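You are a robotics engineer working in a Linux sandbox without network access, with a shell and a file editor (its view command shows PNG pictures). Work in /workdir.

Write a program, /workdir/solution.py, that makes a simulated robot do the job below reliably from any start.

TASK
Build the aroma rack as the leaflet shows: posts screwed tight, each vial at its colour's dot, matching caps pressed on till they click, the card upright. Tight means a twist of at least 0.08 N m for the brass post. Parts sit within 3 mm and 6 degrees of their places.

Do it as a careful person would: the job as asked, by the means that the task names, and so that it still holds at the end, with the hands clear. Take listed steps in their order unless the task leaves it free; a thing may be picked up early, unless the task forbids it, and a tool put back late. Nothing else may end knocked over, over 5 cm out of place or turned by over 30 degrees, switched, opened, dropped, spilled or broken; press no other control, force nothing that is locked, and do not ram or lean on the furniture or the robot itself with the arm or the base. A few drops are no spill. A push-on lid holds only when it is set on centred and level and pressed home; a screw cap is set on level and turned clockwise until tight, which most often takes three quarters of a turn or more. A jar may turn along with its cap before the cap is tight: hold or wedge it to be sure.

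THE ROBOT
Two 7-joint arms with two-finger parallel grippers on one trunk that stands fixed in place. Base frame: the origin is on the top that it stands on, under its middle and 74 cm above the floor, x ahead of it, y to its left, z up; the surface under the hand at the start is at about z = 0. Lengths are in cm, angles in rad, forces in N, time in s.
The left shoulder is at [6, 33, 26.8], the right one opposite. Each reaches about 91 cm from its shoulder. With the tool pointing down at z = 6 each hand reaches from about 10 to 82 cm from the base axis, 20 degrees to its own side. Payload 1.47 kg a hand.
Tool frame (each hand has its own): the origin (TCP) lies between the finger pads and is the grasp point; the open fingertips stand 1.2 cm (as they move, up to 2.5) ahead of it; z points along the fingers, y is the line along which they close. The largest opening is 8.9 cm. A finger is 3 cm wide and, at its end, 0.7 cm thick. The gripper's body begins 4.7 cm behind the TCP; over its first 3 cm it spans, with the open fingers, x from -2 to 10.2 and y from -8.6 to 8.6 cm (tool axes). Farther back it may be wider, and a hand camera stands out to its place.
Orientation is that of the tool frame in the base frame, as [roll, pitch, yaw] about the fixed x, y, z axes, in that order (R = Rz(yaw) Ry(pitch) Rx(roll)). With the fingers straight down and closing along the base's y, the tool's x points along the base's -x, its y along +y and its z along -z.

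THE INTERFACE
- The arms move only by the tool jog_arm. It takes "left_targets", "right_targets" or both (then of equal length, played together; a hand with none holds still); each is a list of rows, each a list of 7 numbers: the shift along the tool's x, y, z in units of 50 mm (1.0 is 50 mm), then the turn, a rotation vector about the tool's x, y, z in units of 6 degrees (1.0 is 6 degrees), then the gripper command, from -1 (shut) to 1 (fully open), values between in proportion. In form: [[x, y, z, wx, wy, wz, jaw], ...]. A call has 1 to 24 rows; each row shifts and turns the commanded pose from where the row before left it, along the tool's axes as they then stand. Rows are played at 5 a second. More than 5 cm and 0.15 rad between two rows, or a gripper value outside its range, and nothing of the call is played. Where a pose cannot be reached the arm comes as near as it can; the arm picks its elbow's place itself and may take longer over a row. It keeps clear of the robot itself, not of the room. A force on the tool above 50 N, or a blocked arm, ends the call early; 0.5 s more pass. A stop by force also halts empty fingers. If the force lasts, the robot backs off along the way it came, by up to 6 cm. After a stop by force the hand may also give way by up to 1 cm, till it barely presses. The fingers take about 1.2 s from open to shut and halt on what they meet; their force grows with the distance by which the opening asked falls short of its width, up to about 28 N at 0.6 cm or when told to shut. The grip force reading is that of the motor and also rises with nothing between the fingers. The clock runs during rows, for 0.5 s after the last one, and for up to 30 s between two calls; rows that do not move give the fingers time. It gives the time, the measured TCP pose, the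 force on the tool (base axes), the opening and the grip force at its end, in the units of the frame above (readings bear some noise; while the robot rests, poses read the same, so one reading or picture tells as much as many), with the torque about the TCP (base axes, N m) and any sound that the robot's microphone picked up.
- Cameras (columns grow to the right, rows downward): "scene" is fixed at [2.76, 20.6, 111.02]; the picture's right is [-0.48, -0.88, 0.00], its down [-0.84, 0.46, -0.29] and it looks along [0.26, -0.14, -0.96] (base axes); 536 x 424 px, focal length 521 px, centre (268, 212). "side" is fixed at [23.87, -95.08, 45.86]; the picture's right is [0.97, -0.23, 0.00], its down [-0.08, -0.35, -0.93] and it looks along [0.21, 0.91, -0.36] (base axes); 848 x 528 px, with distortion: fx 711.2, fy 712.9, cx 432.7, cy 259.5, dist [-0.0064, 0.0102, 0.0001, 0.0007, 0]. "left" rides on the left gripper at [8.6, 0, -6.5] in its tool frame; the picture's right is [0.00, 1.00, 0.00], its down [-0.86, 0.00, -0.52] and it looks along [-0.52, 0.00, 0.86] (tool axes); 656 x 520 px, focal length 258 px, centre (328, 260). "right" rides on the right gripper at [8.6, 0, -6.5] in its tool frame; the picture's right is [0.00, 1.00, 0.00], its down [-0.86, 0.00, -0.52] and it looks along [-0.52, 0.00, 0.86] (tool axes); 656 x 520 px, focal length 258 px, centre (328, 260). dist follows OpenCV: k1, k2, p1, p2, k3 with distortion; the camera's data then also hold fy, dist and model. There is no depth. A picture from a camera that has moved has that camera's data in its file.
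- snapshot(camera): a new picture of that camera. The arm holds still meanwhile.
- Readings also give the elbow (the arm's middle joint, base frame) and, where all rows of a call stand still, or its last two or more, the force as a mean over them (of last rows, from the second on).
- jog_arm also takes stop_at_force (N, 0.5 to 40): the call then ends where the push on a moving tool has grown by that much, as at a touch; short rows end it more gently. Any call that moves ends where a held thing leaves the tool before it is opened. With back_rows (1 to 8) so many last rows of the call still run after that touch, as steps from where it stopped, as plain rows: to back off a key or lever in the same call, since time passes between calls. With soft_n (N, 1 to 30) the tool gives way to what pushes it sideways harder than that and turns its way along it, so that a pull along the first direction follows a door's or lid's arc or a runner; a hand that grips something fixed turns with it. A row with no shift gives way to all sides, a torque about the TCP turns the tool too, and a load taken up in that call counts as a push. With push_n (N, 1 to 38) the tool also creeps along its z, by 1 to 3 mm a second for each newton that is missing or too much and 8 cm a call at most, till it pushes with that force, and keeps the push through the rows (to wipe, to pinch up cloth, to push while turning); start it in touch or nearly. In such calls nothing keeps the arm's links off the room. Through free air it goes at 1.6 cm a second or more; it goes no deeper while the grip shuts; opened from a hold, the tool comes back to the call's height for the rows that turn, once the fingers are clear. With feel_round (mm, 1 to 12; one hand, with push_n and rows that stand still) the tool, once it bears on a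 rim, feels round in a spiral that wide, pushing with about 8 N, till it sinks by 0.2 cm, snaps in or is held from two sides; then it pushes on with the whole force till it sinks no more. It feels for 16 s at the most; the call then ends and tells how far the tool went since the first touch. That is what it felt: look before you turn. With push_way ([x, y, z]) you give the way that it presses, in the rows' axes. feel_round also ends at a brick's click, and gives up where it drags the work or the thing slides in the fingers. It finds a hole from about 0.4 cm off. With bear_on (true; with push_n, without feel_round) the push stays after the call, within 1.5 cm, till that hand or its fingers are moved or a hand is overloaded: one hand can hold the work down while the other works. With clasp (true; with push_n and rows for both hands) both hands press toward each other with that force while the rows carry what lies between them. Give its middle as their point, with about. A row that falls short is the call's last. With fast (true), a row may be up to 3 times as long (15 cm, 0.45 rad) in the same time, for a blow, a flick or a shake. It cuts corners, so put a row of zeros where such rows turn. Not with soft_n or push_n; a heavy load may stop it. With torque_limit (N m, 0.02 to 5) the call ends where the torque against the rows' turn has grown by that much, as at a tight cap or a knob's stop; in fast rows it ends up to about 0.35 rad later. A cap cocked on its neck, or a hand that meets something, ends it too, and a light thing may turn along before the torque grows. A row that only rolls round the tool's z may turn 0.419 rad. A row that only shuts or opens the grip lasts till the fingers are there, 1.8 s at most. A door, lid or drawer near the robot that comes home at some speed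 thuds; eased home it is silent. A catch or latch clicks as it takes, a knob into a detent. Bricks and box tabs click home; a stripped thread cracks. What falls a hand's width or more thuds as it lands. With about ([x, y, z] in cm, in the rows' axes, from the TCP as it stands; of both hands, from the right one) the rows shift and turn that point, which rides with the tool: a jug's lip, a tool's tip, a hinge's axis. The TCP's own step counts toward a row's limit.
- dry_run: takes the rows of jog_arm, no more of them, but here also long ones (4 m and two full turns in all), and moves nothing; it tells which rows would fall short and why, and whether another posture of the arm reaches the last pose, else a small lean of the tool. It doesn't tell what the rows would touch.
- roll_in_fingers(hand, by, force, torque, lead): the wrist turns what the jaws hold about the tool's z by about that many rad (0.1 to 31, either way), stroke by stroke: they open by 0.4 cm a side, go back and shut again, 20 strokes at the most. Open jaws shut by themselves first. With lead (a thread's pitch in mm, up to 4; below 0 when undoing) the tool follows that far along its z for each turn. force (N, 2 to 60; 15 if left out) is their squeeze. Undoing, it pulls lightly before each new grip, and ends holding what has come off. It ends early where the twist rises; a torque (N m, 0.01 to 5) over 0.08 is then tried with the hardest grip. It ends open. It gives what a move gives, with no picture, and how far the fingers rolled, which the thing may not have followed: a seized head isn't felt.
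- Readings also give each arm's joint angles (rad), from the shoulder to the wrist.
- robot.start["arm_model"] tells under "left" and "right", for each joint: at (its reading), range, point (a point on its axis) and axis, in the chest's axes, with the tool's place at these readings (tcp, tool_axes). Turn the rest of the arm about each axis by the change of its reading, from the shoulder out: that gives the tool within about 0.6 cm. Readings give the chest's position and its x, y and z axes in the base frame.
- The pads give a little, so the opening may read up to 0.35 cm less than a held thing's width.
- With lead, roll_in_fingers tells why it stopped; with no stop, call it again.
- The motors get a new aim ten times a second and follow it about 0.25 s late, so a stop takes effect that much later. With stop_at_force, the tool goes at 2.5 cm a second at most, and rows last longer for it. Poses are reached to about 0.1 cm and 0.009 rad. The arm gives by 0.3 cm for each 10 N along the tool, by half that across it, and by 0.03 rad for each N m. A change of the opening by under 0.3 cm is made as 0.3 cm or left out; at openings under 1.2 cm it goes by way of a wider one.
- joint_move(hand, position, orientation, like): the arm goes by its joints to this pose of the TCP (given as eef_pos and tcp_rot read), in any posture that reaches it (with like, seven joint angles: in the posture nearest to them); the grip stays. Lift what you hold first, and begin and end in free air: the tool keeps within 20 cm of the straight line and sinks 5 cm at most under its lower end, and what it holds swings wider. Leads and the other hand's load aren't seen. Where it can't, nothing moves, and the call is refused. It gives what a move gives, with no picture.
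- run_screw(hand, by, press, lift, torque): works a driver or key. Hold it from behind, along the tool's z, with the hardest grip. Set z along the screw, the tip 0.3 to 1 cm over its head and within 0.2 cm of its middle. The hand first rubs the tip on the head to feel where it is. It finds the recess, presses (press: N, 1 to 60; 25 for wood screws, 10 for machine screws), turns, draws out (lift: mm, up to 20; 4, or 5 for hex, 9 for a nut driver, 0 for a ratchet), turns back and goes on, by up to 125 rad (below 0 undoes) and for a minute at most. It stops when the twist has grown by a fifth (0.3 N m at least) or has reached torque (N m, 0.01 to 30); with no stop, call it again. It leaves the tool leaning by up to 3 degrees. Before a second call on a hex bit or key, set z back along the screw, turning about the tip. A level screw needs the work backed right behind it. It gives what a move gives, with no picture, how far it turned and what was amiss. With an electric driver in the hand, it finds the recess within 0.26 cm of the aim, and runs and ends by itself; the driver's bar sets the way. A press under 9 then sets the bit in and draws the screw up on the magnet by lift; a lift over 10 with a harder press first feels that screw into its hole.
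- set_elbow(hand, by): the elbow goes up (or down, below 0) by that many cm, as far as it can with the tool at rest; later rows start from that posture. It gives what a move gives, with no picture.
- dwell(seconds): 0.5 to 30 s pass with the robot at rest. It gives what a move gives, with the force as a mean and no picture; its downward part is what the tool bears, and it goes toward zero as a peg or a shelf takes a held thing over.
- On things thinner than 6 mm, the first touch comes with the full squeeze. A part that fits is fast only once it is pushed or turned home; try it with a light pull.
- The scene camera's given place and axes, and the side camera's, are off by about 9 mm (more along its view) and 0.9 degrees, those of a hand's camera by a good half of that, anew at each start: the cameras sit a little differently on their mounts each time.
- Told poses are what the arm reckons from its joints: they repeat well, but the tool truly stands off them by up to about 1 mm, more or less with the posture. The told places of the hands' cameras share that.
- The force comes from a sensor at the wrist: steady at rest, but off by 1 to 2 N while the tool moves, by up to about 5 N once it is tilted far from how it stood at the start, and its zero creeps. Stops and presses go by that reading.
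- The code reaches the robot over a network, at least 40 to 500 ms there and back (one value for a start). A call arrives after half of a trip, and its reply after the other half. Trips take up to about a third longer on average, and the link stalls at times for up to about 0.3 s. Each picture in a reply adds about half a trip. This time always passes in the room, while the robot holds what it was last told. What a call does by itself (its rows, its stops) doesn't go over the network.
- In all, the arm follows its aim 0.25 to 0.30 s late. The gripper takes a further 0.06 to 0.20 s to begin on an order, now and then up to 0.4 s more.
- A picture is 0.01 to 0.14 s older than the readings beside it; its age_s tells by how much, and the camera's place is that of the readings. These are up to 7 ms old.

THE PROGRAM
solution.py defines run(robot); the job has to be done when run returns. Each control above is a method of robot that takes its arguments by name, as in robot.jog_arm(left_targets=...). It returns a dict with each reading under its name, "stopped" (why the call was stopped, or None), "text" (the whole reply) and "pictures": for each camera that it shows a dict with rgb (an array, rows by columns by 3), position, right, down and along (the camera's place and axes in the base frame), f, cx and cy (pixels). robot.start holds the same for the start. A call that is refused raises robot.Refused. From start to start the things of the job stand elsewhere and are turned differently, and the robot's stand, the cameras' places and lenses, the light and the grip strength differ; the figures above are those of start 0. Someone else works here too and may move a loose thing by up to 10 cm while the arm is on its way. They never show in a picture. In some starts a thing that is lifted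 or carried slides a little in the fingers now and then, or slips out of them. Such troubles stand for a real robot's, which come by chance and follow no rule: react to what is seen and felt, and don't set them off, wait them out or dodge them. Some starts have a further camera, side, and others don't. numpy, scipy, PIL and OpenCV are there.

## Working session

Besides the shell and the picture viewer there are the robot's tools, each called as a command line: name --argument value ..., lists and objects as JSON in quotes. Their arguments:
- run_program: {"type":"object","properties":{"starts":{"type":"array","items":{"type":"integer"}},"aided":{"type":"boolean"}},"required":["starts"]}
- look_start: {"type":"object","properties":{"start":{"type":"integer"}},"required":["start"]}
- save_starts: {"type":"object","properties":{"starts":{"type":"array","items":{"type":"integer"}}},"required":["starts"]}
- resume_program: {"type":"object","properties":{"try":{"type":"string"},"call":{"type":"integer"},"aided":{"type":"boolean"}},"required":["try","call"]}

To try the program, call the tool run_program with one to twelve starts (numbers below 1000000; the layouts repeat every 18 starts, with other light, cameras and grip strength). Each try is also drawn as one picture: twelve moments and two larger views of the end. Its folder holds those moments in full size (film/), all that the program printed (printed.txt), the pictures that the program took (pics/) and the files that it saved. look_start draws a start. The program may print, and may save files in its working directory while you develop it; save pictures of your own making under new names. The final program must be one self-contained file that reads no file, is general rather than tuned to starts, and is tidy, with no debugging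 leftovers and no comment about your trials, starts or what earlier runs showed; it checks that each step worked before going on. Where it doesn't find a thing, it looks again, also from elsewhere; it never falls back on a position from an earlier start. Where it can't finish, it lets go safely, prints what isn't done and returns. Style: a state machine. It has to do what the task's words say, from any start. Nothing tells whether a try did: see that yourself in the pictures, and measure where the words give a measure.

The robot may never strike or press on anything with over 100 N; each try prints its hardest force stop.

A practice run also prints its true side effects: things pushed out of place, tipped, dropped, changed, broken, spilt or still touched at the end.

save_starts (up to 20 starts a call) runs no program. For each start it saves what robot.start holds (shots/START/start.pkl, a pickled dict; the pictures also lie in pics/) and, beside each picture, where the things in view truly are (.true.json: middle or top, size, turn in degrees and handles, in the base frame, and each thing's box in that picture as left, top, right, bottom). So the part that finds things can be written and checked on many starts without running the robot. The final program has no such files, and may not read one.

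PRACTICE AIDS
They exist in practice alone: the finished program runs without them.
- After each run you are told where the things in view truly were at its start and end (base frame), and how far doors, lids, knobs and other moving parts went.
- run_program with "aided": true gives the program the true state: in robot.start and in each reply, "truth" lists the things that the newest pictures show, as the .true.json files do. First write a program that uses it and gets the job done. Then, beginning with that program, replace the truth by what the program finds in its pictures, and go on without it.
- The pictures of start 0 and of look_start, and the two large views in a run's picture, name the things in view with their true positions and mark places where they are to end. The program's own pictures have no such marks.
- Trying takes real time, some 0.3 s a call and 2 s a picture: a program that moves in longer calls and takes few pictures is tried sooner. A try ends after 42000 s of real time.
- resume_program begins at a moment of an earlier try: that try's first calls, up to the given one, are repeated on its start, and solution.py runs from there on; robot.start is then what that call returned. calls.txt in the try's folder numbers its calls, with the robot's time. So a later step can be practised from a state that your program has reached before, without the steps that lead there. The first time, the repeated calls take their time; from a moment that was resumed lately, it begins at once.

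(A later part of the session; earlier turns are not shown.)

```bash
cd /workdir; cat src/g_find.py
```

```text
# ---------------------------------------------------------------------------------------------
# Finding the parts in pictures
# ---------------------------------------------------------------------------------------------

TABLE_LOW, TABLE_HIGH = np.array([-14.0, -68.0]), np.array([76.0, 70.0])
PIN_CONTRAST, HOLLOW_SHADE, FILLING = 12.0, 0.16, np.linspace(1.2, 4.0, 6)
# Steps along, up and about a fallen part from which it is fitted again.
RESTARTS = np.array([(x, 0, z, 0, lean, 0) for x, z, lean in (
    (0, 0, 0), (0.6, 0, 0), (-0.6, 0, 0), (0, 0.6, 0), (0, -0.6, 0), (0, 0, 0.25), (0, 0, -0.25))], float)
MOUNT_DOUBT = np.array([0.3, 0.3, 0.8, 0.01, 0.01, 0.01])
# Radius, lower and upper end of the coloured stretch of the round parts.
PAINTED = {"post": (POST_RADIUS, 0, POST_SHOULDER), "vial": (VIAL_RADIUS, *BAND), "cap": (CAP_RADIUS, 0, CAP_RIM)}


class TopView:
    """A patch of the table as a grid, on which pictures are laid out as if seen from above."""

    def __init__(self, low=TABLE_LOW, high=TABLE_HIGH, step=0.15):
        self.low, self.step = np.maximum(low, TABLE_LOW), step
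        axes = [np.arange(a, max(b, a + 1), step) for a, b in zip(self.low, np.minimum(high, TABLE_HIGH))]
        self.points = np.stack(np.meshgrid(*axes, [0.0], indexing="ij"), -1)[:, :, 0].astype(np.float32)

    def lay(self, view, image, height):
        """The image on the grid at that height, and how much each cell of it is worth."""
        frame = view.frame.astype(np.float32)
        offsets = self.points - frame[:3, 3]
        offsets[..., 2] += height
        local = cv2.transform(offsets, frame[:3, :3].T)
        pixels = view.centre.astype(np.float32) + view.focus * local[..., :2] / np.maximum(local[..., 2:], 0.1)
        steepness = -offsets[..., 2] / np.sqrt(np.einsum("ijk,ijk->ij", offsets, offsets))
        worth = view.read(view.clear, pixels / 8) * np.clip(5 * (steepness - 0.5), 0, 1)
        return view.read(image, pixels), worth * cv2.inRange(pixels, (4, 4), tuple(view.size - 5.0)) / 255

    def edge_field(self, views, height):
        """The edges that the views agree on at that height, as doubled angles of their normals."""
        field, total = 0.0, 0.0
        for view in views:
            lab, worth = self.lay(view, view.lab, height)
            dx, dy = (cv2.Sobel(lab, -1, *order, scale=1 / 8) for order in ((0, 1), (1, 0)))
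            xx, yy, xy = ((a * b).sum(-1) for a, b in ((dx, dx), (dy, dy), (dx, dy)))
            field = field + np.dstack([xx - yy, 2 * xy]) * (worth / (xx + yy + 1.5 ** 2))[..., None]
            total = total + worth
        return field / np.maximum(total, min(len(views), 1.5))[..., None]

    def match(self, field, outline, yaw=0.0):
        """For each cell, how well the edges follow a flat outline that is centred on it."""
        cells = np.round((outline.points @ turn(EZ * yaw).T)[:, :2] / self.step).astype(int)
        angles = 2 * (np.arctan2(outline.tangents[:, 1], outline.tangents[:, 0]) + yaw)
        half = np.abs(cells).max(0)
        result = 0.0
        for channel, weights in enumerate((np.cos(angles), np.sin(angles))):
            kernel = np.zeros(2 * half + 1, np.float32)
            np.add.at(kernel, tuple((cells + half).T), -weights / len(cells))
            result = result + cv2.filter2D(field[..., channel], -1, kernel, borderType=cv2.BORDER_CONSTANT)
        return result

    def rings(self, field, radius):
        return self.match(field, Outline([], 0.1).circles(radius, [0], 0, 0))

    def peaks(self, scores, count, apart=1.2, least=0.0):
        size = 2 * round(apart / self.step) + 1
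        tops = (scores >= cv2.dilate(scores, np.ones((size, size), np.uint8))) & (scores > least)
        return self.points[tops][np.argsort(-scores[tops])[:count]].astype(float)

    def read(self, scores, points):
        cells = ((points[..., :2] - self.low) / self.step)[..., ::-1].astype(np.float32)
        return cv2.remap(scores, cells, None, cv2.INTER_LINEAR)

    def rows(self, combs, count, yaws):
        """Poses at which rows of five circles, given as (ring scores, sideways offset), fit best."""
        middles = self.peaks(combs[0][0], 60)
        if not len(middles):
            return []
        along = np.array([level(yaw) for yaw in yaws])
        scores = np.mean([np.sqrt(np.maximum(self.read(cv2.dilate(rings, None), middles[:, None] + x * along
                                                       + y * np.cross(EZ, along)), 0))
                          for rings, y in combs for x in HOLES], 0)
        return [(scores[index].max(), flat_pose(*middles[index], yaws[scores[index].argmax()]))
                for index in np.argsort(-scores.max(1))[:count]]

    def colour_map(self, views, colour, height):
        """How much the views agree on seeing the colour at that height over each cell."""
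        agreed, total = 0.0, 0.0
        for view in views:
            layer, worth = self.lay(view, view.likeness(colour), height)
            agreed, total = agreed + layer * worth, total + worth
        return agreed / np.maximum(total, 0.7)


def patch_around(point, reach):
    return TopView(point[:2] - reach, point[:2] + reach)


def middle_of(part, frame=None):
    frame = part.pose if frame is None else frame
    return apply(frame, EZ * HEIGHTS[part.kind] / 2)


def is_fallen(part):
    return part.kind in PAINTED and abs(part.pose[2, 2]) < 0.97


def nearest_views(views, point, count, hiders=()):
    views = [view for view in views if view.shows(point[None], hiders, 12)[0]]
    return sorted(views, key=lambda view: length(view.frame[:3, 3] - point))[:count]


def doubt_of(shift, rise, lean, spin):
    return np.array([shift, shift, rise, lean, lean, spin])


def fit_lying(outline, frame, middle, views, reaches, hiders=(), rise=0.3, lean=0.15):
    """Fits a round part that lies on its side, or leans on a low edge."""
    pivot = flat_pose(*middle, heading(frame[:3, 2]))
    return fit(outline, frame, views, np.array([0.6, 0.6, rise, 1e-3, lean, 0.25]), reaches, pivot, hiders)


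def colour_share(part, frame, views, hiders=(), colour=None):
    """How much of the part's coloured stretch has its colour, if the part were at that pose."""
    radius, low, high = PAINTED[part.kind]
    outward = np.array([level(angle) for angle in np.arange(16) * math.pi / 8])
    shares = np.array([0.2, 0.4, 0.6, 0.8])
    points = (radius * outward + np.multiply.outer(low + shares * (high - low), EZ)[:, None]).reshape(-1, 3)
    normals = np.tile(outward, (4, 1))
    if part.kind != "vial":
        points = np.vstack([points, 0.7 * radius * outward + high * EZ, 0.7 * radius * outward])
        normals = np.vstack([normals, np.tile(EZ, (16, 1)), np.tile(-EZ, (16, 1))])
    points, normals, found = apply(frame, points), normals @ frame[:3, :3].T, []
    for view in views:
        shown = view.shows(points, hiders) & ((unit(view.frame[:3, 3] - points) * normals).sum(1) > 0.25)
        if shown.any():
            image = view.likeness(colour or part.colour or "brass")
            found += list(view.read(image, view.project(points[shown])[None])[0])
    return float(np.mean(found)) if len(found) >= 4 else None


def find_board(views):
    """Matches the board's edges and rings; beyond its end lies warmer wood, unlike beyond the table's."""
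    top, outline = TopView(step=0.25), Outline([], 1.0).rectangle(BOARD, 0, 0, BOARD_TOP)
    field, warmth = top.edge_field(views, BOARD_TOP), cv2.blur(top.colour_map(views, "warm", BOARD_TOP), (9, 90))
    rings = cv2.dilate(top.rings(top.edge_field(views, BOARD_TOP + RING_HEIGHT), RING_RADIUS), None, iterations=2)
    beyond, within = (top.read(warmth, top.points - (BOARD[1] / 2 + step) * EY) for step in (2.5, -2.5))
    likely = (np.abs(top.points[..., 0] - 33) < 14) & (np.abs(top.points[..., 1]) < 20)
    scores = {}
    for yaw in np.arange(-6, 6.1, 0.5) * DEG:
        ringed = sum(top.read(rings, top.points + turn(EZ * yaw) @ (x, y, 0)) for x, y in BOARD_RINGS)
        scores[yaw] = likely * (top.match(field, outline, yaw) + 0.2 * ringed + np.minimum(beyond - within, 0.04))
    yaw = max(scores, key=lambda angle: scores[angle].max())
    note("board", scores[yaw].max(), np.where(np.abs(top.points[..., 1] - top.points.reshape(-1, 3)[scores[yaw].argmax()][1]) > 3, scores[yaw], 0).max())
    frame = flat_pose(*top.points.reshape(-1, 3)[scores[yaw].argmax()], yaw)
    frame = fit(outline, frame, views, doubt_of(0.5, 1e-3, 1e-4, 0.01))
    return frame if support(outline, frame, views)[0] > 0.15 else None


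def find_base(views, world, top):
    """Looks in each view by itself, so that the cameras need not be calibrated yet."""
    guesses, outline = [], OUTLINES["base" if world.rail.seat is None else "rack"]
    for view in views:
        field = top.edge_field([view], BASE[2] + 0.5)
        dots, yaws = top.rings(field, 0.8), np.arange(360) * DEG
        if world.rail.seat is None:
            rows = top.rows([(top.rings(field, HOLE_RADIUS), 0.0), (dots, DOT_Y - ROW_Y)], 2, yaws)
        else:
            rows = [(score, frame @ flat_pose(x, 0, 0, yaw) @ pose((0, ROW_Y - DOT_Y, 0)))
                    for score, frame in top.rows([(dots, 0.0)], 1, yaws) for x in HOLES[1:4] for yaw in (0, math.pi)]
        guesses += [(score, frame, view) for score, frame in rows]
    found = []
    for _, frame, view in sorted(guesses, key=lambda guess: -guess[0])[:5 if world.rail.seat is None else 18]:
        frame = fit(outline, frame @ pose((-ROW_X, -ROW_Y, 0.5)), [view], doubt_of(1.0, 0.6, 0.06, 0.05))
        score, amount = support(outline, frame, [view])
        if score > 0.45 and amount > 0.4 and dot_colours(frame, [view]):
            found.append((score * min(amount, 0.8), frame))
    return max(found, key=lambda entry: entry[0])[1] if found else None


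def dot_colours(base, views):
    """The colours of the dots, from the plain end of the base to its card slot; None if unclear."""
    ring = np.array([0.35 * level(angle) for angle in range(6)])
    points = apply(base, (ring + np.array([(ROW_X + x, DOT_Y, DOT_Z) for x in HOLES])[:, None]).reshape(-1, 3))
    table = np.zeros((5, 5))
    for view in views:
        shown = view.shows(points)
        for index, colour in enumerate(COLOURS):
            values = view.read(view.likeness(colour), view.project(points)[None])[0] * shown
            table[:, index] += values.reshape(5, -1).mean(1)
    rows, columns = linear_sum_assignment(-table)
    return [COLOURS[index] for index in columns] if np.sort(table[rows, columns])[1] > 0.4 else None


def bedded(part, frame, world):
    """A flat part's pose, with the fit's small errors of height and tilt taken out."""
    under = apply(frame, COVERS[part.kind][:, :3]) - COVERS[part.kind][:, 3:] * EZ
    floors, floor = world.floor(under), float(world.floor(frame[:3, 3]))
    if floors.max() == floor and np.abs(under[:, 2] - floor).max() < 0.4:
        return pose((*frame[:2, 3], floor), align(frame[:3, 2], EZ) @ frame[:3, :3])
    return shifted(frame, max(0.0, (floors - under[:, 2]).max()) * EZ)


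def find_rail(views, world, top):
    """Looks in all views together, then in each by itself, which also finds a rail that leans on something."""
    outline, hiders, found = OUTLINES["rail"], world.things([world.rail]), []
    pockets = apply(world.base.pose, [(ROW_X + x, ROW_Y, 0) for x in HOLES])
    free = np.all([np.linalg.norm((top.points - pocket)[..., :2], axis=-1) > 1.5 for pocket in pockets], 0)
    starts = [(world.base.pose @ world.free_seats(world.rail)[0], views)]
    for group in [views] + [[view] for view in nearest_views(views, top.points.mean((0, 1)), 4)]:
        for floor in (BOARD_TOP, 0.4, 0.0, 2.0, BOARD_TOP + BASE[2]):
            rings = top.rings(top.edge_field(group, floor + RAIL[2]), HOLE_RADIUS) * free
            rows = top.rows([(rings, 0.0)], 2, np.arange(180) * DEG)
            starts += [(shifted(frame, floor * EZ), group) for _, frame in rows]
        while starts:
            frame, seen_in = starts.pop()
            near = nearest_views(views, frame[:3, 3], 5) or views
            if seen_in is not views:
                frame = fit(outline, frame, seen_in, doubt_of(1.0, 1.0, 0.1, 0.05), WIDE[2:], hiders=hiders)
            frame = fit(outline, frame, near, doubt_of(1.0, 0.4, 0.05, 0.05), hiders=hiders)
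            score, amount = support(outline, frame, near, hiders)
            sunk = bedded(world.rail, frame, world)[2, 3] - frame[2, 3] > 0.5
            found.append((0.0 if sunk else score * min(1, amount / 0.6), frame))
        score, frame = max(found, key=lambda entry: entry[0])
        if score > 0.7:
            break
    return bedded(world.rail, frame, world) if score > 0.45 else None


def fit_card_in_slot(slot, views, hiders, across=0.06):
    """Fits the card in a slot, in which it has play to lean: how well that holds, and its pose."""
    doubt, found = np.array([0.15, across, 0.02, 0.05, 0.003, 0.012]), []
    for angle in symmetric(0, 2.5, 5):
        frame = fit(OUTLINES["card"], slot @ pose(rotation=turn(EX * angle * DEG)), views, doubt, NEAR, slot, hiders)
        score, amount = support(OUTLINES["card"], frame, views, hiders)
        found.append((score * min(1, amount / 0.3), frame))
    return max(found, key=lambda entry: entry[0])


def find_card(views, world, top):
    """Looks for the card upright in its stand or its slot, and else wherever it may have fallen."""
    hiders, found = world.things([world.card]), [(0.35, None)]
    for slot in world.card_slots():
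        near = nearest_views(views, apply(slot, 7 * EZ), 4)
        found += [fit_card_in_slot(slot, near, hiders)] if near else []
    if max(score for score, _ in found) < 0.55:
        found += find_fallen_card(views, world, top)
    return max(found, key=lambda entry: entry[0])[1]


def dot_rows(view, top):
    """Poses, as (score, pose), at which a level card would show its row of dots where the view has one."""
    yaws, rows = np.arange(0, 360, 4) * DEG, []
    steps = np.multiply.outer(CARD_DOTS[:, 2] - CARD_DOTS[2, 2], [level(yaw) for yaw in yaws])
    for height in (0.3, 1.4, 3.4, 6.0, 9.0, 12.5):
        maps = [cv2.blur(top.colour_map([view], colour, height), (3, 3)) for colour in HUES]
        middles = top.peaks(maps[2], 8, 0.5, 0.1)
        if len(middles):
            scores = np.mean([np.sqrt(top.read(image, middles[:, None] + step)) for image, step in zip(maps, steps)], 0)
            middle, yaw = np.unravel_index(scores.argmax(), scores.shape)
            rows.append((scores.max(), lying_pose(middles[middle] + height * EZ, yaws[yaw]) @ pose(-CARD_DOTS[2])))
    return [row for row in rows if row[0] > 0.62]


def find_fallen_card(views, world, top):
    """Poses, as (score, pose), of a card that lies or leans; its y points up."""
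    outline, hiders, found = OUTLINES["dotted card"], world.things([world.card]), []
    rows = [(score, frame, view) for view in views for score, frame in dot_rows(view, top)]
    for _, start, view in sorted(rows, key=lambda row: -row[0])[:4]:
        pivot, near = start @ pose(CARD_DOTS[2]), nearest_views(views, apply(start, CARD_DOTS[2]), 4) or [view]
        for pitch, roll in itertools.product(symmetric(0, 15, 35), symmetric(0, 20)):
            frame = pivot @ pose(rotation=turn(np.array([pitch, 0, roll]) * DEG)) @ pose(-CARD_DOTS[2])
            frame = fit(outline, frame, [view], doubt_of(1.0, 1.5, 0.15, 0.1), WIDE[2:], pose(pivot[:3, 3]), hiders)
            frame = fit(outline, frame, near, doubt_of(0.5, 0.5, 0.05, 0.03), NEAR, pose(pivot[:3, 3]), hiders)
            score, amount = support(outline, frame, near, hiders)
            found.append((score * min(1, amount / 0.35), frame))
    return [(score, laid_flat(frame, world)) for score, frame in found if score > 0.45]


def laid_flat(frame, world):
    """The card's pose, with the fit's small errors taken out where it lies flat on something."""
    under = apply(frame, COVERS["card"][:, :3] - CARD[1] / 2 * EY)
    floor = world.floor(under).max()
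    if np.abs(under[:, 2] - floor).max() > 0.25:
        return frame
    return pose((*frame[:2, 3], floor + CARD[1] / 2), align(frame[:3, 1], EZ) @ frame[:3, :3])


def pin_evidence(frame, views, hiders):
    """Above zero if a thin pin stands out where the post's pose puts it, below if none does."""
    axis, found = apply(frame, np.outer(np.linspace(POST_SHOULDER + 0.3, PIN_TOP + 0.1, 6), EZ)), []
    for view in views:
        across = unit(np.cross(frame[:3, 2], view.frame[:3, 3] - axis[0]))
        points = axis[:, None] + np.outer((-0.6, -0.25, 0, 0.25, 0.6), across)
        shown = view.shows(points.reshape(-1, 3), [*hiders, SHAPES["post"][0].moved(frame)]).reshape(-1, 5).all(1)
        lab = view.read(view.lab, view.project(points))[shown]
        found += list(np.linalg.norm(lab[:, 1:4, None] - lab[:, None, ::4], axis=-1).min(2).mean(1) / PIN_CONTRAST - 1)
    return sum(found) / (len(found) + 4)


def filling_evidence(frame, views, hiders):
    """Above zero if the speckled filling is where the vial's pose puts it, below if it is not."""
    points, found = apply(frame, np.outer(FILLING, EZ)), []
    for view in views:
        speckles = view.read(view.likeness("speckled"), view.project(points)[None])[0]
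        found += list(2 * speckles[view.shows(points, hiders)] - 1)
    return sum(found) / (len(found) + 4)


def hollow_evidence(frame, views, hiders):
    """Above zero if the cap's dark hollow and its plain top are where the pose puts them, below if not."""
    outward, found = np.array([level(angle) for angle in np.arange(20) * math.pi / 10]), []
    for view in views:
        sight = view.frame[:3, 3] - apply(frame, EZ * CAP_HEIGHT / 2)
        facing = unit(sight) @ frame[:3, 2]
        end = EZ * (CAP_HEIGHT - 0.07 if facing > 0 else 0.07)
        points = apply(frame, outward[:, None] * [[CAP_BORE + 0.12], [CAP_BORE - 0.2]] + end)
        shown = view.shows(points.reshape(-1, 3), hiders).reshape(-1, 2).all(1)
        if shown.sum() > 10 and abs(facing) > 0.3 and length(sight) < 32:
            rim, inside = view.read(view.lab, view.project(points))[shown, :, 0].T + 8
            found.append(-facing * np.clip(np.median(np.log(rim / inside)) / HOLLOW_SHADE - 1, -0.6, 1.5))
    return sum(found) / (len(found) + 0.2)


END_EVIDENCE = {"post": pin_evidence, "vial": filling_evidence, "cap": hollow_evidence}


def end_for_end(part, frame):
    """The round part's pose with its ends swapped about the middle of its coloured stretch."""
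    return frame @ pose(EZ * (CAP_HEIGHT if part.kind == "cap" else sum(PAINTED[part.kind][1:])), turn(EY * math.pi))


def merit(part, frame, views, hiders, outline=None, by_colour=False):
    """How well the views bear out that the part is at that pose, from 0 to 1.

    Glare or shade may hide a colour, so clear edges count without it, unless parts are told apart by colour.
    """
    score, amount = support(outline or OUTLINES[part.kind], frame, views, hiders)
    if part.kind in PAINTED:
        share = colour_share(part, frame, views, hiders)
        score *= min(1, max(0.7 if share is None else share / 0.4, 0 if by_colour else (score - 0.4) / 0.25))
    if part.kind == "cap":
        score *= np.clip(0.9 + 0.1 * frame[2, 2] + 2 * hollow_evidence(frame, views, hiders), 0.1, 1)
    return score * min(1, amount / 0.3)


def colour_spots(part, views, world, top, heights):
    """The places, each at one of the heights over the floor, where the views agree best on the part's colour."""
    floor, layers = world.floor(top.points), []
    for height in heights:
        scores = top.colour_map(views, part.colour or "brass", floor + height)
        if part.colour == "black":
            scores = scores - cv2.GaussianBlur(scores, (0, 0), 2.5 / top.step)
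        layers.append(cv2.GaussianBlur(scores, (0, 0), 0.7 / top.step) - 0.02 * (height - heights[0]))
    spots = top.peaks(np.max(layers, 0), 30, 1.0, 0.15)
    if not len(spots):
        return spots
    best = np.argmax([top.read(layer, spots[None])[0] for layer in layers], 0)
    return free_spots(spots, world, [part], np.array(heights)[best])


def free_spots(spots, world, parts, height):
    """The spots, raised to that height over the floor, that nothing else is known to take up."""
    spots = spots * (1, 1, 0) + np.multiply.outer(world.floor(spots) + height, EZ)
    solids = [solid for part in world.parts if part not in parts for solid in part.solids()]
    return spots[np.min([solid.distance(spots) for solid in solids + world.room() + world.frame], 0) > 0.3]


def find_standing(parts, views, world, top):
    """Poses at which round parts of one kind may stand; a cap may do so on its head."""
    kind, hiders = parts[0].kind, world.things(parts)
    radius, low, high = PAINTED[kind]
    rings = top.rings(top.edge_field(views, world.floor(top.points) + high), radius)
    spots = list(free_spots(top.peaks(rings, 40, 1.0, 0.15), world, parts, high)[:3 + len(parts)])
    spots += [spot for part in parts for spot in colour_spots(part, views, world, top, [(low + high) / 2])[:3]]
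    if kind == "vial":
        spots = list(free_spots(apply(world.board, [(*cup, 0) for cup in BOARD_CUPS]), world, parts, high)) + spots
    starts = [flat_pose(*spot[:2], float(world.floor(spot))) for spot in spots]
    frames = []
    for start in starts + [world.base.pose @ seat for part in parts for seat in world.free_seats(part)]:
        near = nearest_views(views, apply(start, high * EZ), 4)
        if near and all(length(frame[:3, 3] - start[:3, 3]) > 0.6 for frame in frames):
            frames.append(fit(OUTLINES[kind], start, near, doubt_of(0.6, 0.02, 0.01, 1e-3), NEAR, hiders=hiders))
    return frames + [end_for_end(parts[0], frame) for frame in frames if kind == "cap"]


def fallen_guesses(part, spot, views, world):
    """Poses about the spot, lying or leaning, that put the part's colours where the views show them."""
    radius, low, high = PAINTED[part.kind]
    middle, colour = (low + high) / 2, part.colour or "brass"
    inside = [(x - middle, y) for x in np.linspace(low + 0.2, high - 0.2, 5) for y in (0.2 - radius, radius - 0.2)]
    around = [(x, 1.75 * y) for x, y in inside] + [(low - middle - 0.7, y) for y in (-0.5, 0, 0.5)]
    pin = [(high - middle + x, 0) for x in (0.4, 0.9) if part.kind == "post"]
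    probes = [(colour, 1.0, inside + pin), (colour, -0.6, around)]
    if part.kind == "vial":
        probes.append(("speckled", 0.6, [(x - middle, y) for x in FILLING for y in (-0.5, 0.5)]))
    axes = np.array([level(yaw * DEG) * math.cos(lean * DEG) + EZ * math.sin(lean * DEG)
                     for lean in (0, 15, -15, 30, -30, 48, -48) for yaw in range(0, 360, 12)])
    centres = spot + np.mgrid[-1.2:1.3:0.3, -1.2:1.3:0.3, -0.5:0.6:0.5].reshape(3, -1).T
    ends = centres[:, None, None] + np.array([[-middle], [high - middle]]) * axes[:, None]
    hover = (ends[..., 2] - world.floor(ends)).min(-1) - radius * np.hypot(axes[:, 0], axes[:, 1])
    scores = np.minimum(hover + 0.45, 0) - 0.03 * np.abs(hover) - 0.08 * np.abs(axes[:, 2])
    for view in views:
        across = unit(np.cross(axes, view.frame[:3, 3] - spot))
        for name, weight, places in probes:
            offsets = view.project(spot + np.array(places) @ np.stack([axes, across], 1)) - view.project(spot)
            values = view.read(view.likeness(name), view.project(centres)[:, None] + offsets.reshape(-1, 2))
            scores += weight / len(views) * values.reshape(*scores.shape, -1).mean(-1)
    best, chosen, alike = scores.max(0), [], 0.82 if part.kind == "cap" else 0.95
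    for index in np.argsort(-best):
        if best[index] > best.max() - 0.15 and all(abs(axes[index] @ axes[other]) < alike for other in chosen):
            chosen.append(index)
    return [axis_pose(centres[scores[:, index].argmax()] - middle * axes[index], axes[index]) for index in chosen[:12]]


def rested(part, frame, world):
    """The pose in which a round part that lies about there comes to rest on table, board and base."""
    stations = np.linspace(0, HEIGHTS[part.kind], 29)
    radii = np.max([np.where(stations <= 2 * solid.half[2] + 0.15, solid.half[0], 0) for solid in SHAPES[part.kind]], 0)
    stations -= HEIGHTS[part.kind] / 2
    middle, along = middle_of(part, frame), level(heading(frame[:3, 2]))
    leans = np.arange(-36, 36.1, 0.5) * DEG
    floors = world.floor(middle + np.outer(stations, along))
    heights = (floors + np.outer(1 / np.cos(leans), radii) - np.outer(np.sin(leans), stations)).max(1)
    best = np.argmin(heights + np.sin(leans) * (radii ** 2 @ stations) / (radii ** 2).sum())
    axis = along * math.cos(leans[best]) + EZ * math.sin(leans[best])
    return axis_pose(np.array([*middle[:2], heights[best]]) + stations[0] * axis, axis)


def best_fallen(part, starts, views, world, hiders):
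    """Fits a fallen part from several guesses, at rest on the floor and free, and keeps the pose that explains most."""
    outline, centre = OUTLINES["open cap" if part.kind == "cap" else part.kind], EZ * sum(PAINTED[part.kind][1:]) / 2

    def fits(frame):
        options = [(rested(part, frame, world), 0.04)] + [(frame, 0.3)] * (len(views) > 1)
        return [fit_lying(outline, start, apply(start, centre), views, NEAR, hiders, rise, rise / 2)
                for start, rise in options]

    def evidence(frame):
        score, amount = support(outline, frame, views, hiders)
        hover = middle_of(part, frame)[2] - middle_of(part, rested(part, frame, world))[2]
        return ((score - 0.3) * amount / len(views) + 0.18 * END_EVIDENCE[part.kind](frame, views, hiders)
                - 0.06 * min(abs(hover), 1) + 0.4 * min(hover + 0.1, 0))

    frame = max([found for start in starts for found in fits(start)], key=evidence)
    if support(outline, frame, views, hiders)[0] > 0.3:
        pivot = flat_pose(*apply(frame, centre), heading(frame[:3, 2]))
        starts = [pivot @ twist(step) @ inverse(pivot) @ frame for step in RESTARTS]
        frame = max([frame] + [found for start in starts for found in fits(start)], key=evidence)
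    other = max(fits(end_for_end(part, frame)), key=evidence)
    return other if evidence(other) > evidence(frame) + 0.02 else frame


def find_fallen(parts, views, world, top):
    """Poses at which round parts of one kind and colour may lie or lean."""
    part, hiders, frames = parts[0], world.things(parts), []
    for spot in colour_spots(part, views, world, top, PAINTED[part.kind][0] + np.arange(4.0))[:4 + 2 * len(parts)]:
        near = nearest_views(views, spot, 4)
        if near:
            frames.append(best_fallen(part, fallen_guesses(part, spot, near, world), near, world, hiders))
    return frames


def allot(parts, frames, views, world):
    """Gives each part the pose that suits it best, if any does; no two parts share a place."""
    hiders = world.things(parts)
    options = [(merit(part, frame, nearest_views(views, middle_of(part, frame), 4, hiders), hiders, by_colour=True),
                part, frame) for part in parts for frame in frames]
    found = {}
    for score, part, frame in sorted(options, key=lambda option: -option[0]):
        apart = all(length(middle_of(part, frame) - middle_of(other, found[other][1])) > 1.4 for other in found)
        if score > 0.1 and part not in found and apart:
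            found[part] = score, frame
    return found
```

```bash
cd /workdir; cat src/h_eyes.py
```

```text
# ---------------------------------------------------------------------------------------------
# Looking
# ---------------------------------------------------------------------------------------------

CAMERA, SIGHT = np.array([8.6, 0, -6.5]), unit([-0.27, 0, 0.96])
# Where the right hand looks over its half of the table (x, y, yaw in degrees); the left mirrors it.
SURVEY = ((32, -36, 0), (28, -46, 90), (26, -18, -90), (24, -8, 0), (42, -12, 0), (30, -10, 100))
# Places on the right that the survey shows badly or not at all; those on the left mirror them.
NOOKS = ((2, -20), (4, -46), (-6, -32), (14, -52), (12, -24), (12, 0), (34, -52), (54, -20), (54, 0))
# From which sides each camera looks at the base to be calibrated (yaw, pitch, roll in degrees).
CALIBRATION = ((-100, 22, 0), (-100, -22, 0), (0, 0, 25), (0, 0, -25), (100, 22, 0), (100, -22, 0))
# From which merit on a part counts as seen, and as seen beyond doubt.
SURE, CLEAR = 0.4, 0.8
SHIFTS = symmetric(*np.arange(0.55, 10.5, 0.55))


def camera_pose(picture):
    axes = np.array([picture["right"], picture["down"], picture["along"]], float).T
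    return pose(picture["position"], Rotation.from_matrix(axes).as_matrix())


def aimed_at(point, rotation, distance):
    return pose(point - rotation @ (CAMERA + distance * SIGHT), rotation)


class Eyes:
    """Takes pictures with the hand cameras and keeps the world's poses true to them."""

    def __init__(self, body):
        self.body, self.planner, self.world = body, body.planner, body.planner.world
        self.mounts = {hand: np.eye(4) for hand in HANDS}
        self.tool_from_camera = {hand: inverse(camera_pose(body.reading["pictures"][hand])) @ body.tool(hand)
                                 for hand in HANDS}

    def snap(self, hand):
        picture = self.body.robot.snapshot(camera=hand)["pictures"][hand]
        told = camera_pose(picture)
        return View(picture, told, hand, told @ self.tool_from_camera[hand], self.body.opening(hand), self.mounts)

    def visit(self, hands, tools, costs):
        """Takes a picture from the cheapest of the tool poses that a hand gets to; gives [view] or []."""
        body, tools, options = self.body, np.array(tools), []
        free = np.flatnonzero(np.min(self.planner.hand_gaps(tools, OPEN), 0) > 1.9)
        free = free[np.argsort(np.asarray(costs)[free], kind="stable")[:40]]
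        for hand in hands if len(free) else ():
            postures, strain = self.planner.postures(hand, tools[free, None], OPEN)
            effort = 0.1 * np.abs(postures - body.posture(hand)).max(1) + 0.4 * body.is_parked(hand)
            options += [(cost, hand, tools[index], posture) for cost, index, posture
                        in zip(strain + effort + np.asarray(costs)[free], free, postures) if cost < np.inf]
        for _, hand, tool, posture in sorted(options, key=lambda option: option[0])[:2]:
            try:
                body.reach(hand, tool, posture, OPEN)
            except NoWay as trouble:
                note("visit", trouble)
                continue
            return [self.snap(hand)]
        note("no view", hands, tools[0, :3, 3])
        return []

    def survey(self, hand, lean=-15):
        side, views = 1 if hand == "right" else -1, []
        for x, y, yaw in SURVEY:
            tools = [pose((x, (y + inward) * side, 24), tool_down(yaw * side * DEG, lean * DEG))
                     for inward in (0, 4, 8, 12)]
            views += self.visit([hand], tools, 0.1 * np.arange(4))
        return views

    def calibrate(self, views):
        """Finds how the cameras sit on the hands by looking at the base from many sides."""
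        world, close = self.world, []
        target = apply(world.base.pose, (ROW_X, 0, BASE[2]))
        for hand in sorted(HANDS, key=self.body.is_parked):
            bearing = heading(target - self.planner.arms[hand].foot)
            for yaw, pitch, roll in CALIBRATION:
                tools = [aimed_at(target, tool_down(bearing + (yaw + swing) * DEG, pitch * share * DEG,
                                                    roll * share * DEG), distance)
                         for distance, share, swing in itertools.product((18, 22), (1, 0.6), (0, 20, -20))]
                close += self.visit([hand], tools, 0.1 * np.arange(len(tools)))
        frame, doubt = world.base.pose, doubt_of(1, 0.6, 0.06, 0.05)
        for _ in range(3):
            frame = fit(OUTLINES["base"], frame, views + close, doubt, WIDE, calibrate=MOUNT_DOUBT)
        score = merit(world.base, frame, close or views, [])
        note("calibrated", score, len(close), *[np.r_[m[:3, 3], turn_vector(m[:3, :3]) / DEG] for m in self.mounts.values()],
             part=world.base, frame=frame)
        if score < 0.6:
            self.mounts.update({hand: np.eye(4) for hand in HANDS})
            raise Trouble("the cameras could not be calibrated")
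        world.set_base(frame)
        self.confirm(world.base, close or views)

    def look_at(self, point, earlier=(), without=(), axis=None, distances=(15, 19, 24)):
        """A close, unhindered view of the point, from another side than the earlier views and across the axis."""
        tools = np.array([aimed_at(point, tool_down(yaw * DEG, pitch * DEG), distance) for distance in distances
                          for yaw in range(0, 360, 30) for pitch in (-30, -15, 0, 15)])
        eyes = (tools @ (*CAMERA, 1))[:, :3]
        sights = unit(eyes - point)
        costs = 0.04 * np.linalg.norm(eyes - point, axis=1) + 2 * np.maximum(0, 0.85 - sights[:, 2])
        for view in earlier:
            costs += 3 * np.maximum(0, 0.7 - np.linalg.norm(sights - unit(view.frame[:3, 3] - point), axis=1))
        if axis is not None:
            costs += 2 * np.abs(sights @ axis)
        around = point + np.vstack([np.zeros(3), 1.5 * np.eye(3)[:2], -1.5 * np.eye(3)[:2]])
        solids = [solid for solid in self.world.things(without) + self.world.frame + self.world.room()
                  if solid.distance(point) < 25]
        costs += [0.6 * np.any([solid.hides(around, eye) for solid in solids] or [[False]], 0).sum() for eye in eyes]
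        return self.visit(HANDS, tools, costs)

    def study(self, part):
        """Looks closely at a part from two sides and fits it afresh; tells whether it is there."""
        views, fallen, axis = [], is_fallen(part), part.pose[:3, 2]
        if part.kind == "cap":
            axis = unit(np.cross(EZ, axis))
        for _ in range(2):
            views += self.look_at(middle_of(part), views, [part], axis if fallen else None)
        if fallen and views:
            part.pose = best_fallen(part, [part.pose], views, self.world, self.world.things([part]))
        self.review(views, [part])
        return bool(views) and (self.confirm(part, views) or self.detect([part], views, middle_of(part)))

    def appearance(self, part):
        """The part's outline and what may hide it; base and rail count as one once they are joined."""
        world = self.world
        if part is world.base and world.rail.seat is not None:
            return OUTLINES["rack"], world.things([world.base, world.rail])
        if part is world.card and is_lying(part.pose):
            return OUTLINES["dotted card"], world.things([part])
        return OUTLINES[part.kind], world.things([part])

    def fitted(self, part, frame, views):
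        """Fits a resting part from the given pose: how well that holds, and the pose found."""
        outline, hiders = self.appearance(part)
        for slot in self.world.card_slots() if part.kind == "card" else ():
            distance, angle = gap(slot, frame)
            if distance < 1.0 and angle < 10 * DEG:
                return fit_card_in_slot(slot, views, hiders)
        if part.kind not in PAINTED:
            loose = tilt(frame) > 0.7 * DEG
            doubt = doubt_of(0.3, 0.05 if loose else 0.005, 0.01 if loose else 0.0005, 0.03)
            frame = fit(outline, frame, views, doubt, hiders=hiders)
            if part is self.world.card:
                frame = laid_flat(frame, self.world)
        elif is_fallen(part):
            frame = fit_lying(outline, frame, middle_of(part, frame), views, NEAR, hiders, 0.02, 0.01)
        else:
            frame = fit(outline, frame, views, doubt_of(0.4, 0.005, 0.003, 1e-3), hiders=hiders)
        return merit(part, frame, views, hiders, outline), frame

    def refit(self, part, views):
        """Fits a resting part again from where it was: how well that holds, and its pose.

        Base and rail still fit fairly well after a shift along their length, so such shifts are tried too.
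        """
        score, frame = self.fitted(part, part.pose, views)
        if part.kind in ("base", "rail") and SURE / 3 < score < CLEAR:
            other = max((self.fitted(part, frame @ pose(shift * EX), views) for shift in SHIFTS),
                        key=lambda found: found[0])
            if other[0] > max(SURE, score + 0.06):
                return other
        return score, frame

    def confirm(self, part, views, least=SURE):
        """Moves a resting part to where the views show it; tells whether it is about where it was."""
        score, frame = self.refit(part, views)
        note("confirm", part.name, score, frame[:3, 3] - part.pose[:3, 3], part=part, frame=frame)
        moved = length(middle_of(part, frame) - middle_of(part))
        if score > least:
            self.world.place(part, frame)
        return score > least and moved < 1.5

    def in_view(self, part, views):
        """How much of the part's outline the views should show."""
        (outline, hiders), farthest = self.appearance(part), 28 + 0.5 * SHAPES[part.kind][0].half[0]
        return max([len(outline.seen(part.pose, view, hiders)[0]) / len(outline.points) for view in views
                    if length(view.frame[:3, 3] - middle_of(part)) < farthest], default=0)

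    def review(self, views, without):
        """Brings the board and the loose parts up to date that the views show well; notes those that are gone."""
        world = self.world
        if views:
            world.board = fit(OUTLINES["board"], world.board, views, doubt_of(0.03, 1e-3, 1e-4, 3e-4), CLOSE,
                              hiders=world.things())
        for part in world.parts:
            if part not in without and part.pose is not None and part.seat is None and self.in_view(part, views) > 0.45:
                score, frame = self.refit(part, views)
                if score > SURE:
                    world.place(part, frame)
                elif score < SURE / 2:
                    note("doubt", part.name, score, part=part, frame=part.pose)
                    part.doubted = True

    def detect(self, parts, views, around=None, fallen=True):
        """Searches the views for parts of one kind, all over or around a point; tells whether all were found."""
        world, kind = self.world, parts[0].kind
        top = TopView() if around is None else patch_around(around, 16 + SHAPES[kind][0].half[0])
        for part in parts:
            if part.pose is not None:
                part.last = middle_of(part)
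            world.place(part, None)
        if kind not in PAINTED:
            finder = {"base": find_base, "rail": find_rail, "card": find_card}[kind]
            world.place(parts[0], finder(views, world, top))
        else:
            frames = find_standing(parts, views, world, top)
            found = allot(parts, frames, views, world)
            for group in [parts] if kind == "post" else [[part] for part in parts]:
                if fallen and (kind == "post" or found.get(group[0], (0,))[0] < 0.55):
                    frames += find_fallen(group, views, world, top)
            for part, (score, frame) in (allot(parts, frames, views, world) if fallen else found).items():
                note("detect", part.name, score, frame[:3, 3], part=part, frame=frame) if score < 0.55 or len(parts) == 1 else None
                world.place(part, frame if score > SURE else None)
                part.doubted = score < 0.55
        return all(part.pose is not None for part in parts)

    def seek(self, part):
        """Looks for a part: where it was last, then all over the table, then in every nook."""
        last, views = part.last if part.pose is None else middle_of(part), []
        if last is not None:
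            last = np.array([*last[:2], 1.5])
            for distances in ((26, 30), (26, 30), (20, 26, 32)):
                views += self.look_at(last, views, [part], distances=distances)
                if len(views) > 1 and self.detect([part], views, last):
                    return
            for hand in sorted(HANDS, key=self.body.is_parked):
                views = self.survey(hand, -5)
                if views and self.detect([part], views):
                    return
        side = 1 if part.kind in ("cap", "card") else -1
        for x, y in [(x, y * mirror) for mirror in (side, -side) for x, y in NOOKS]:
            point = np.array([x, y, 1.0])
            views = self.look_at(point, distances=(22, 28, 34))
            views += self.look_at(point, views, distances=(22, 28, 34))
            if views and self.detect([part], views, point):
                return
        raise Hopeless(f"the {part.name} is nowhere to be seen")
```

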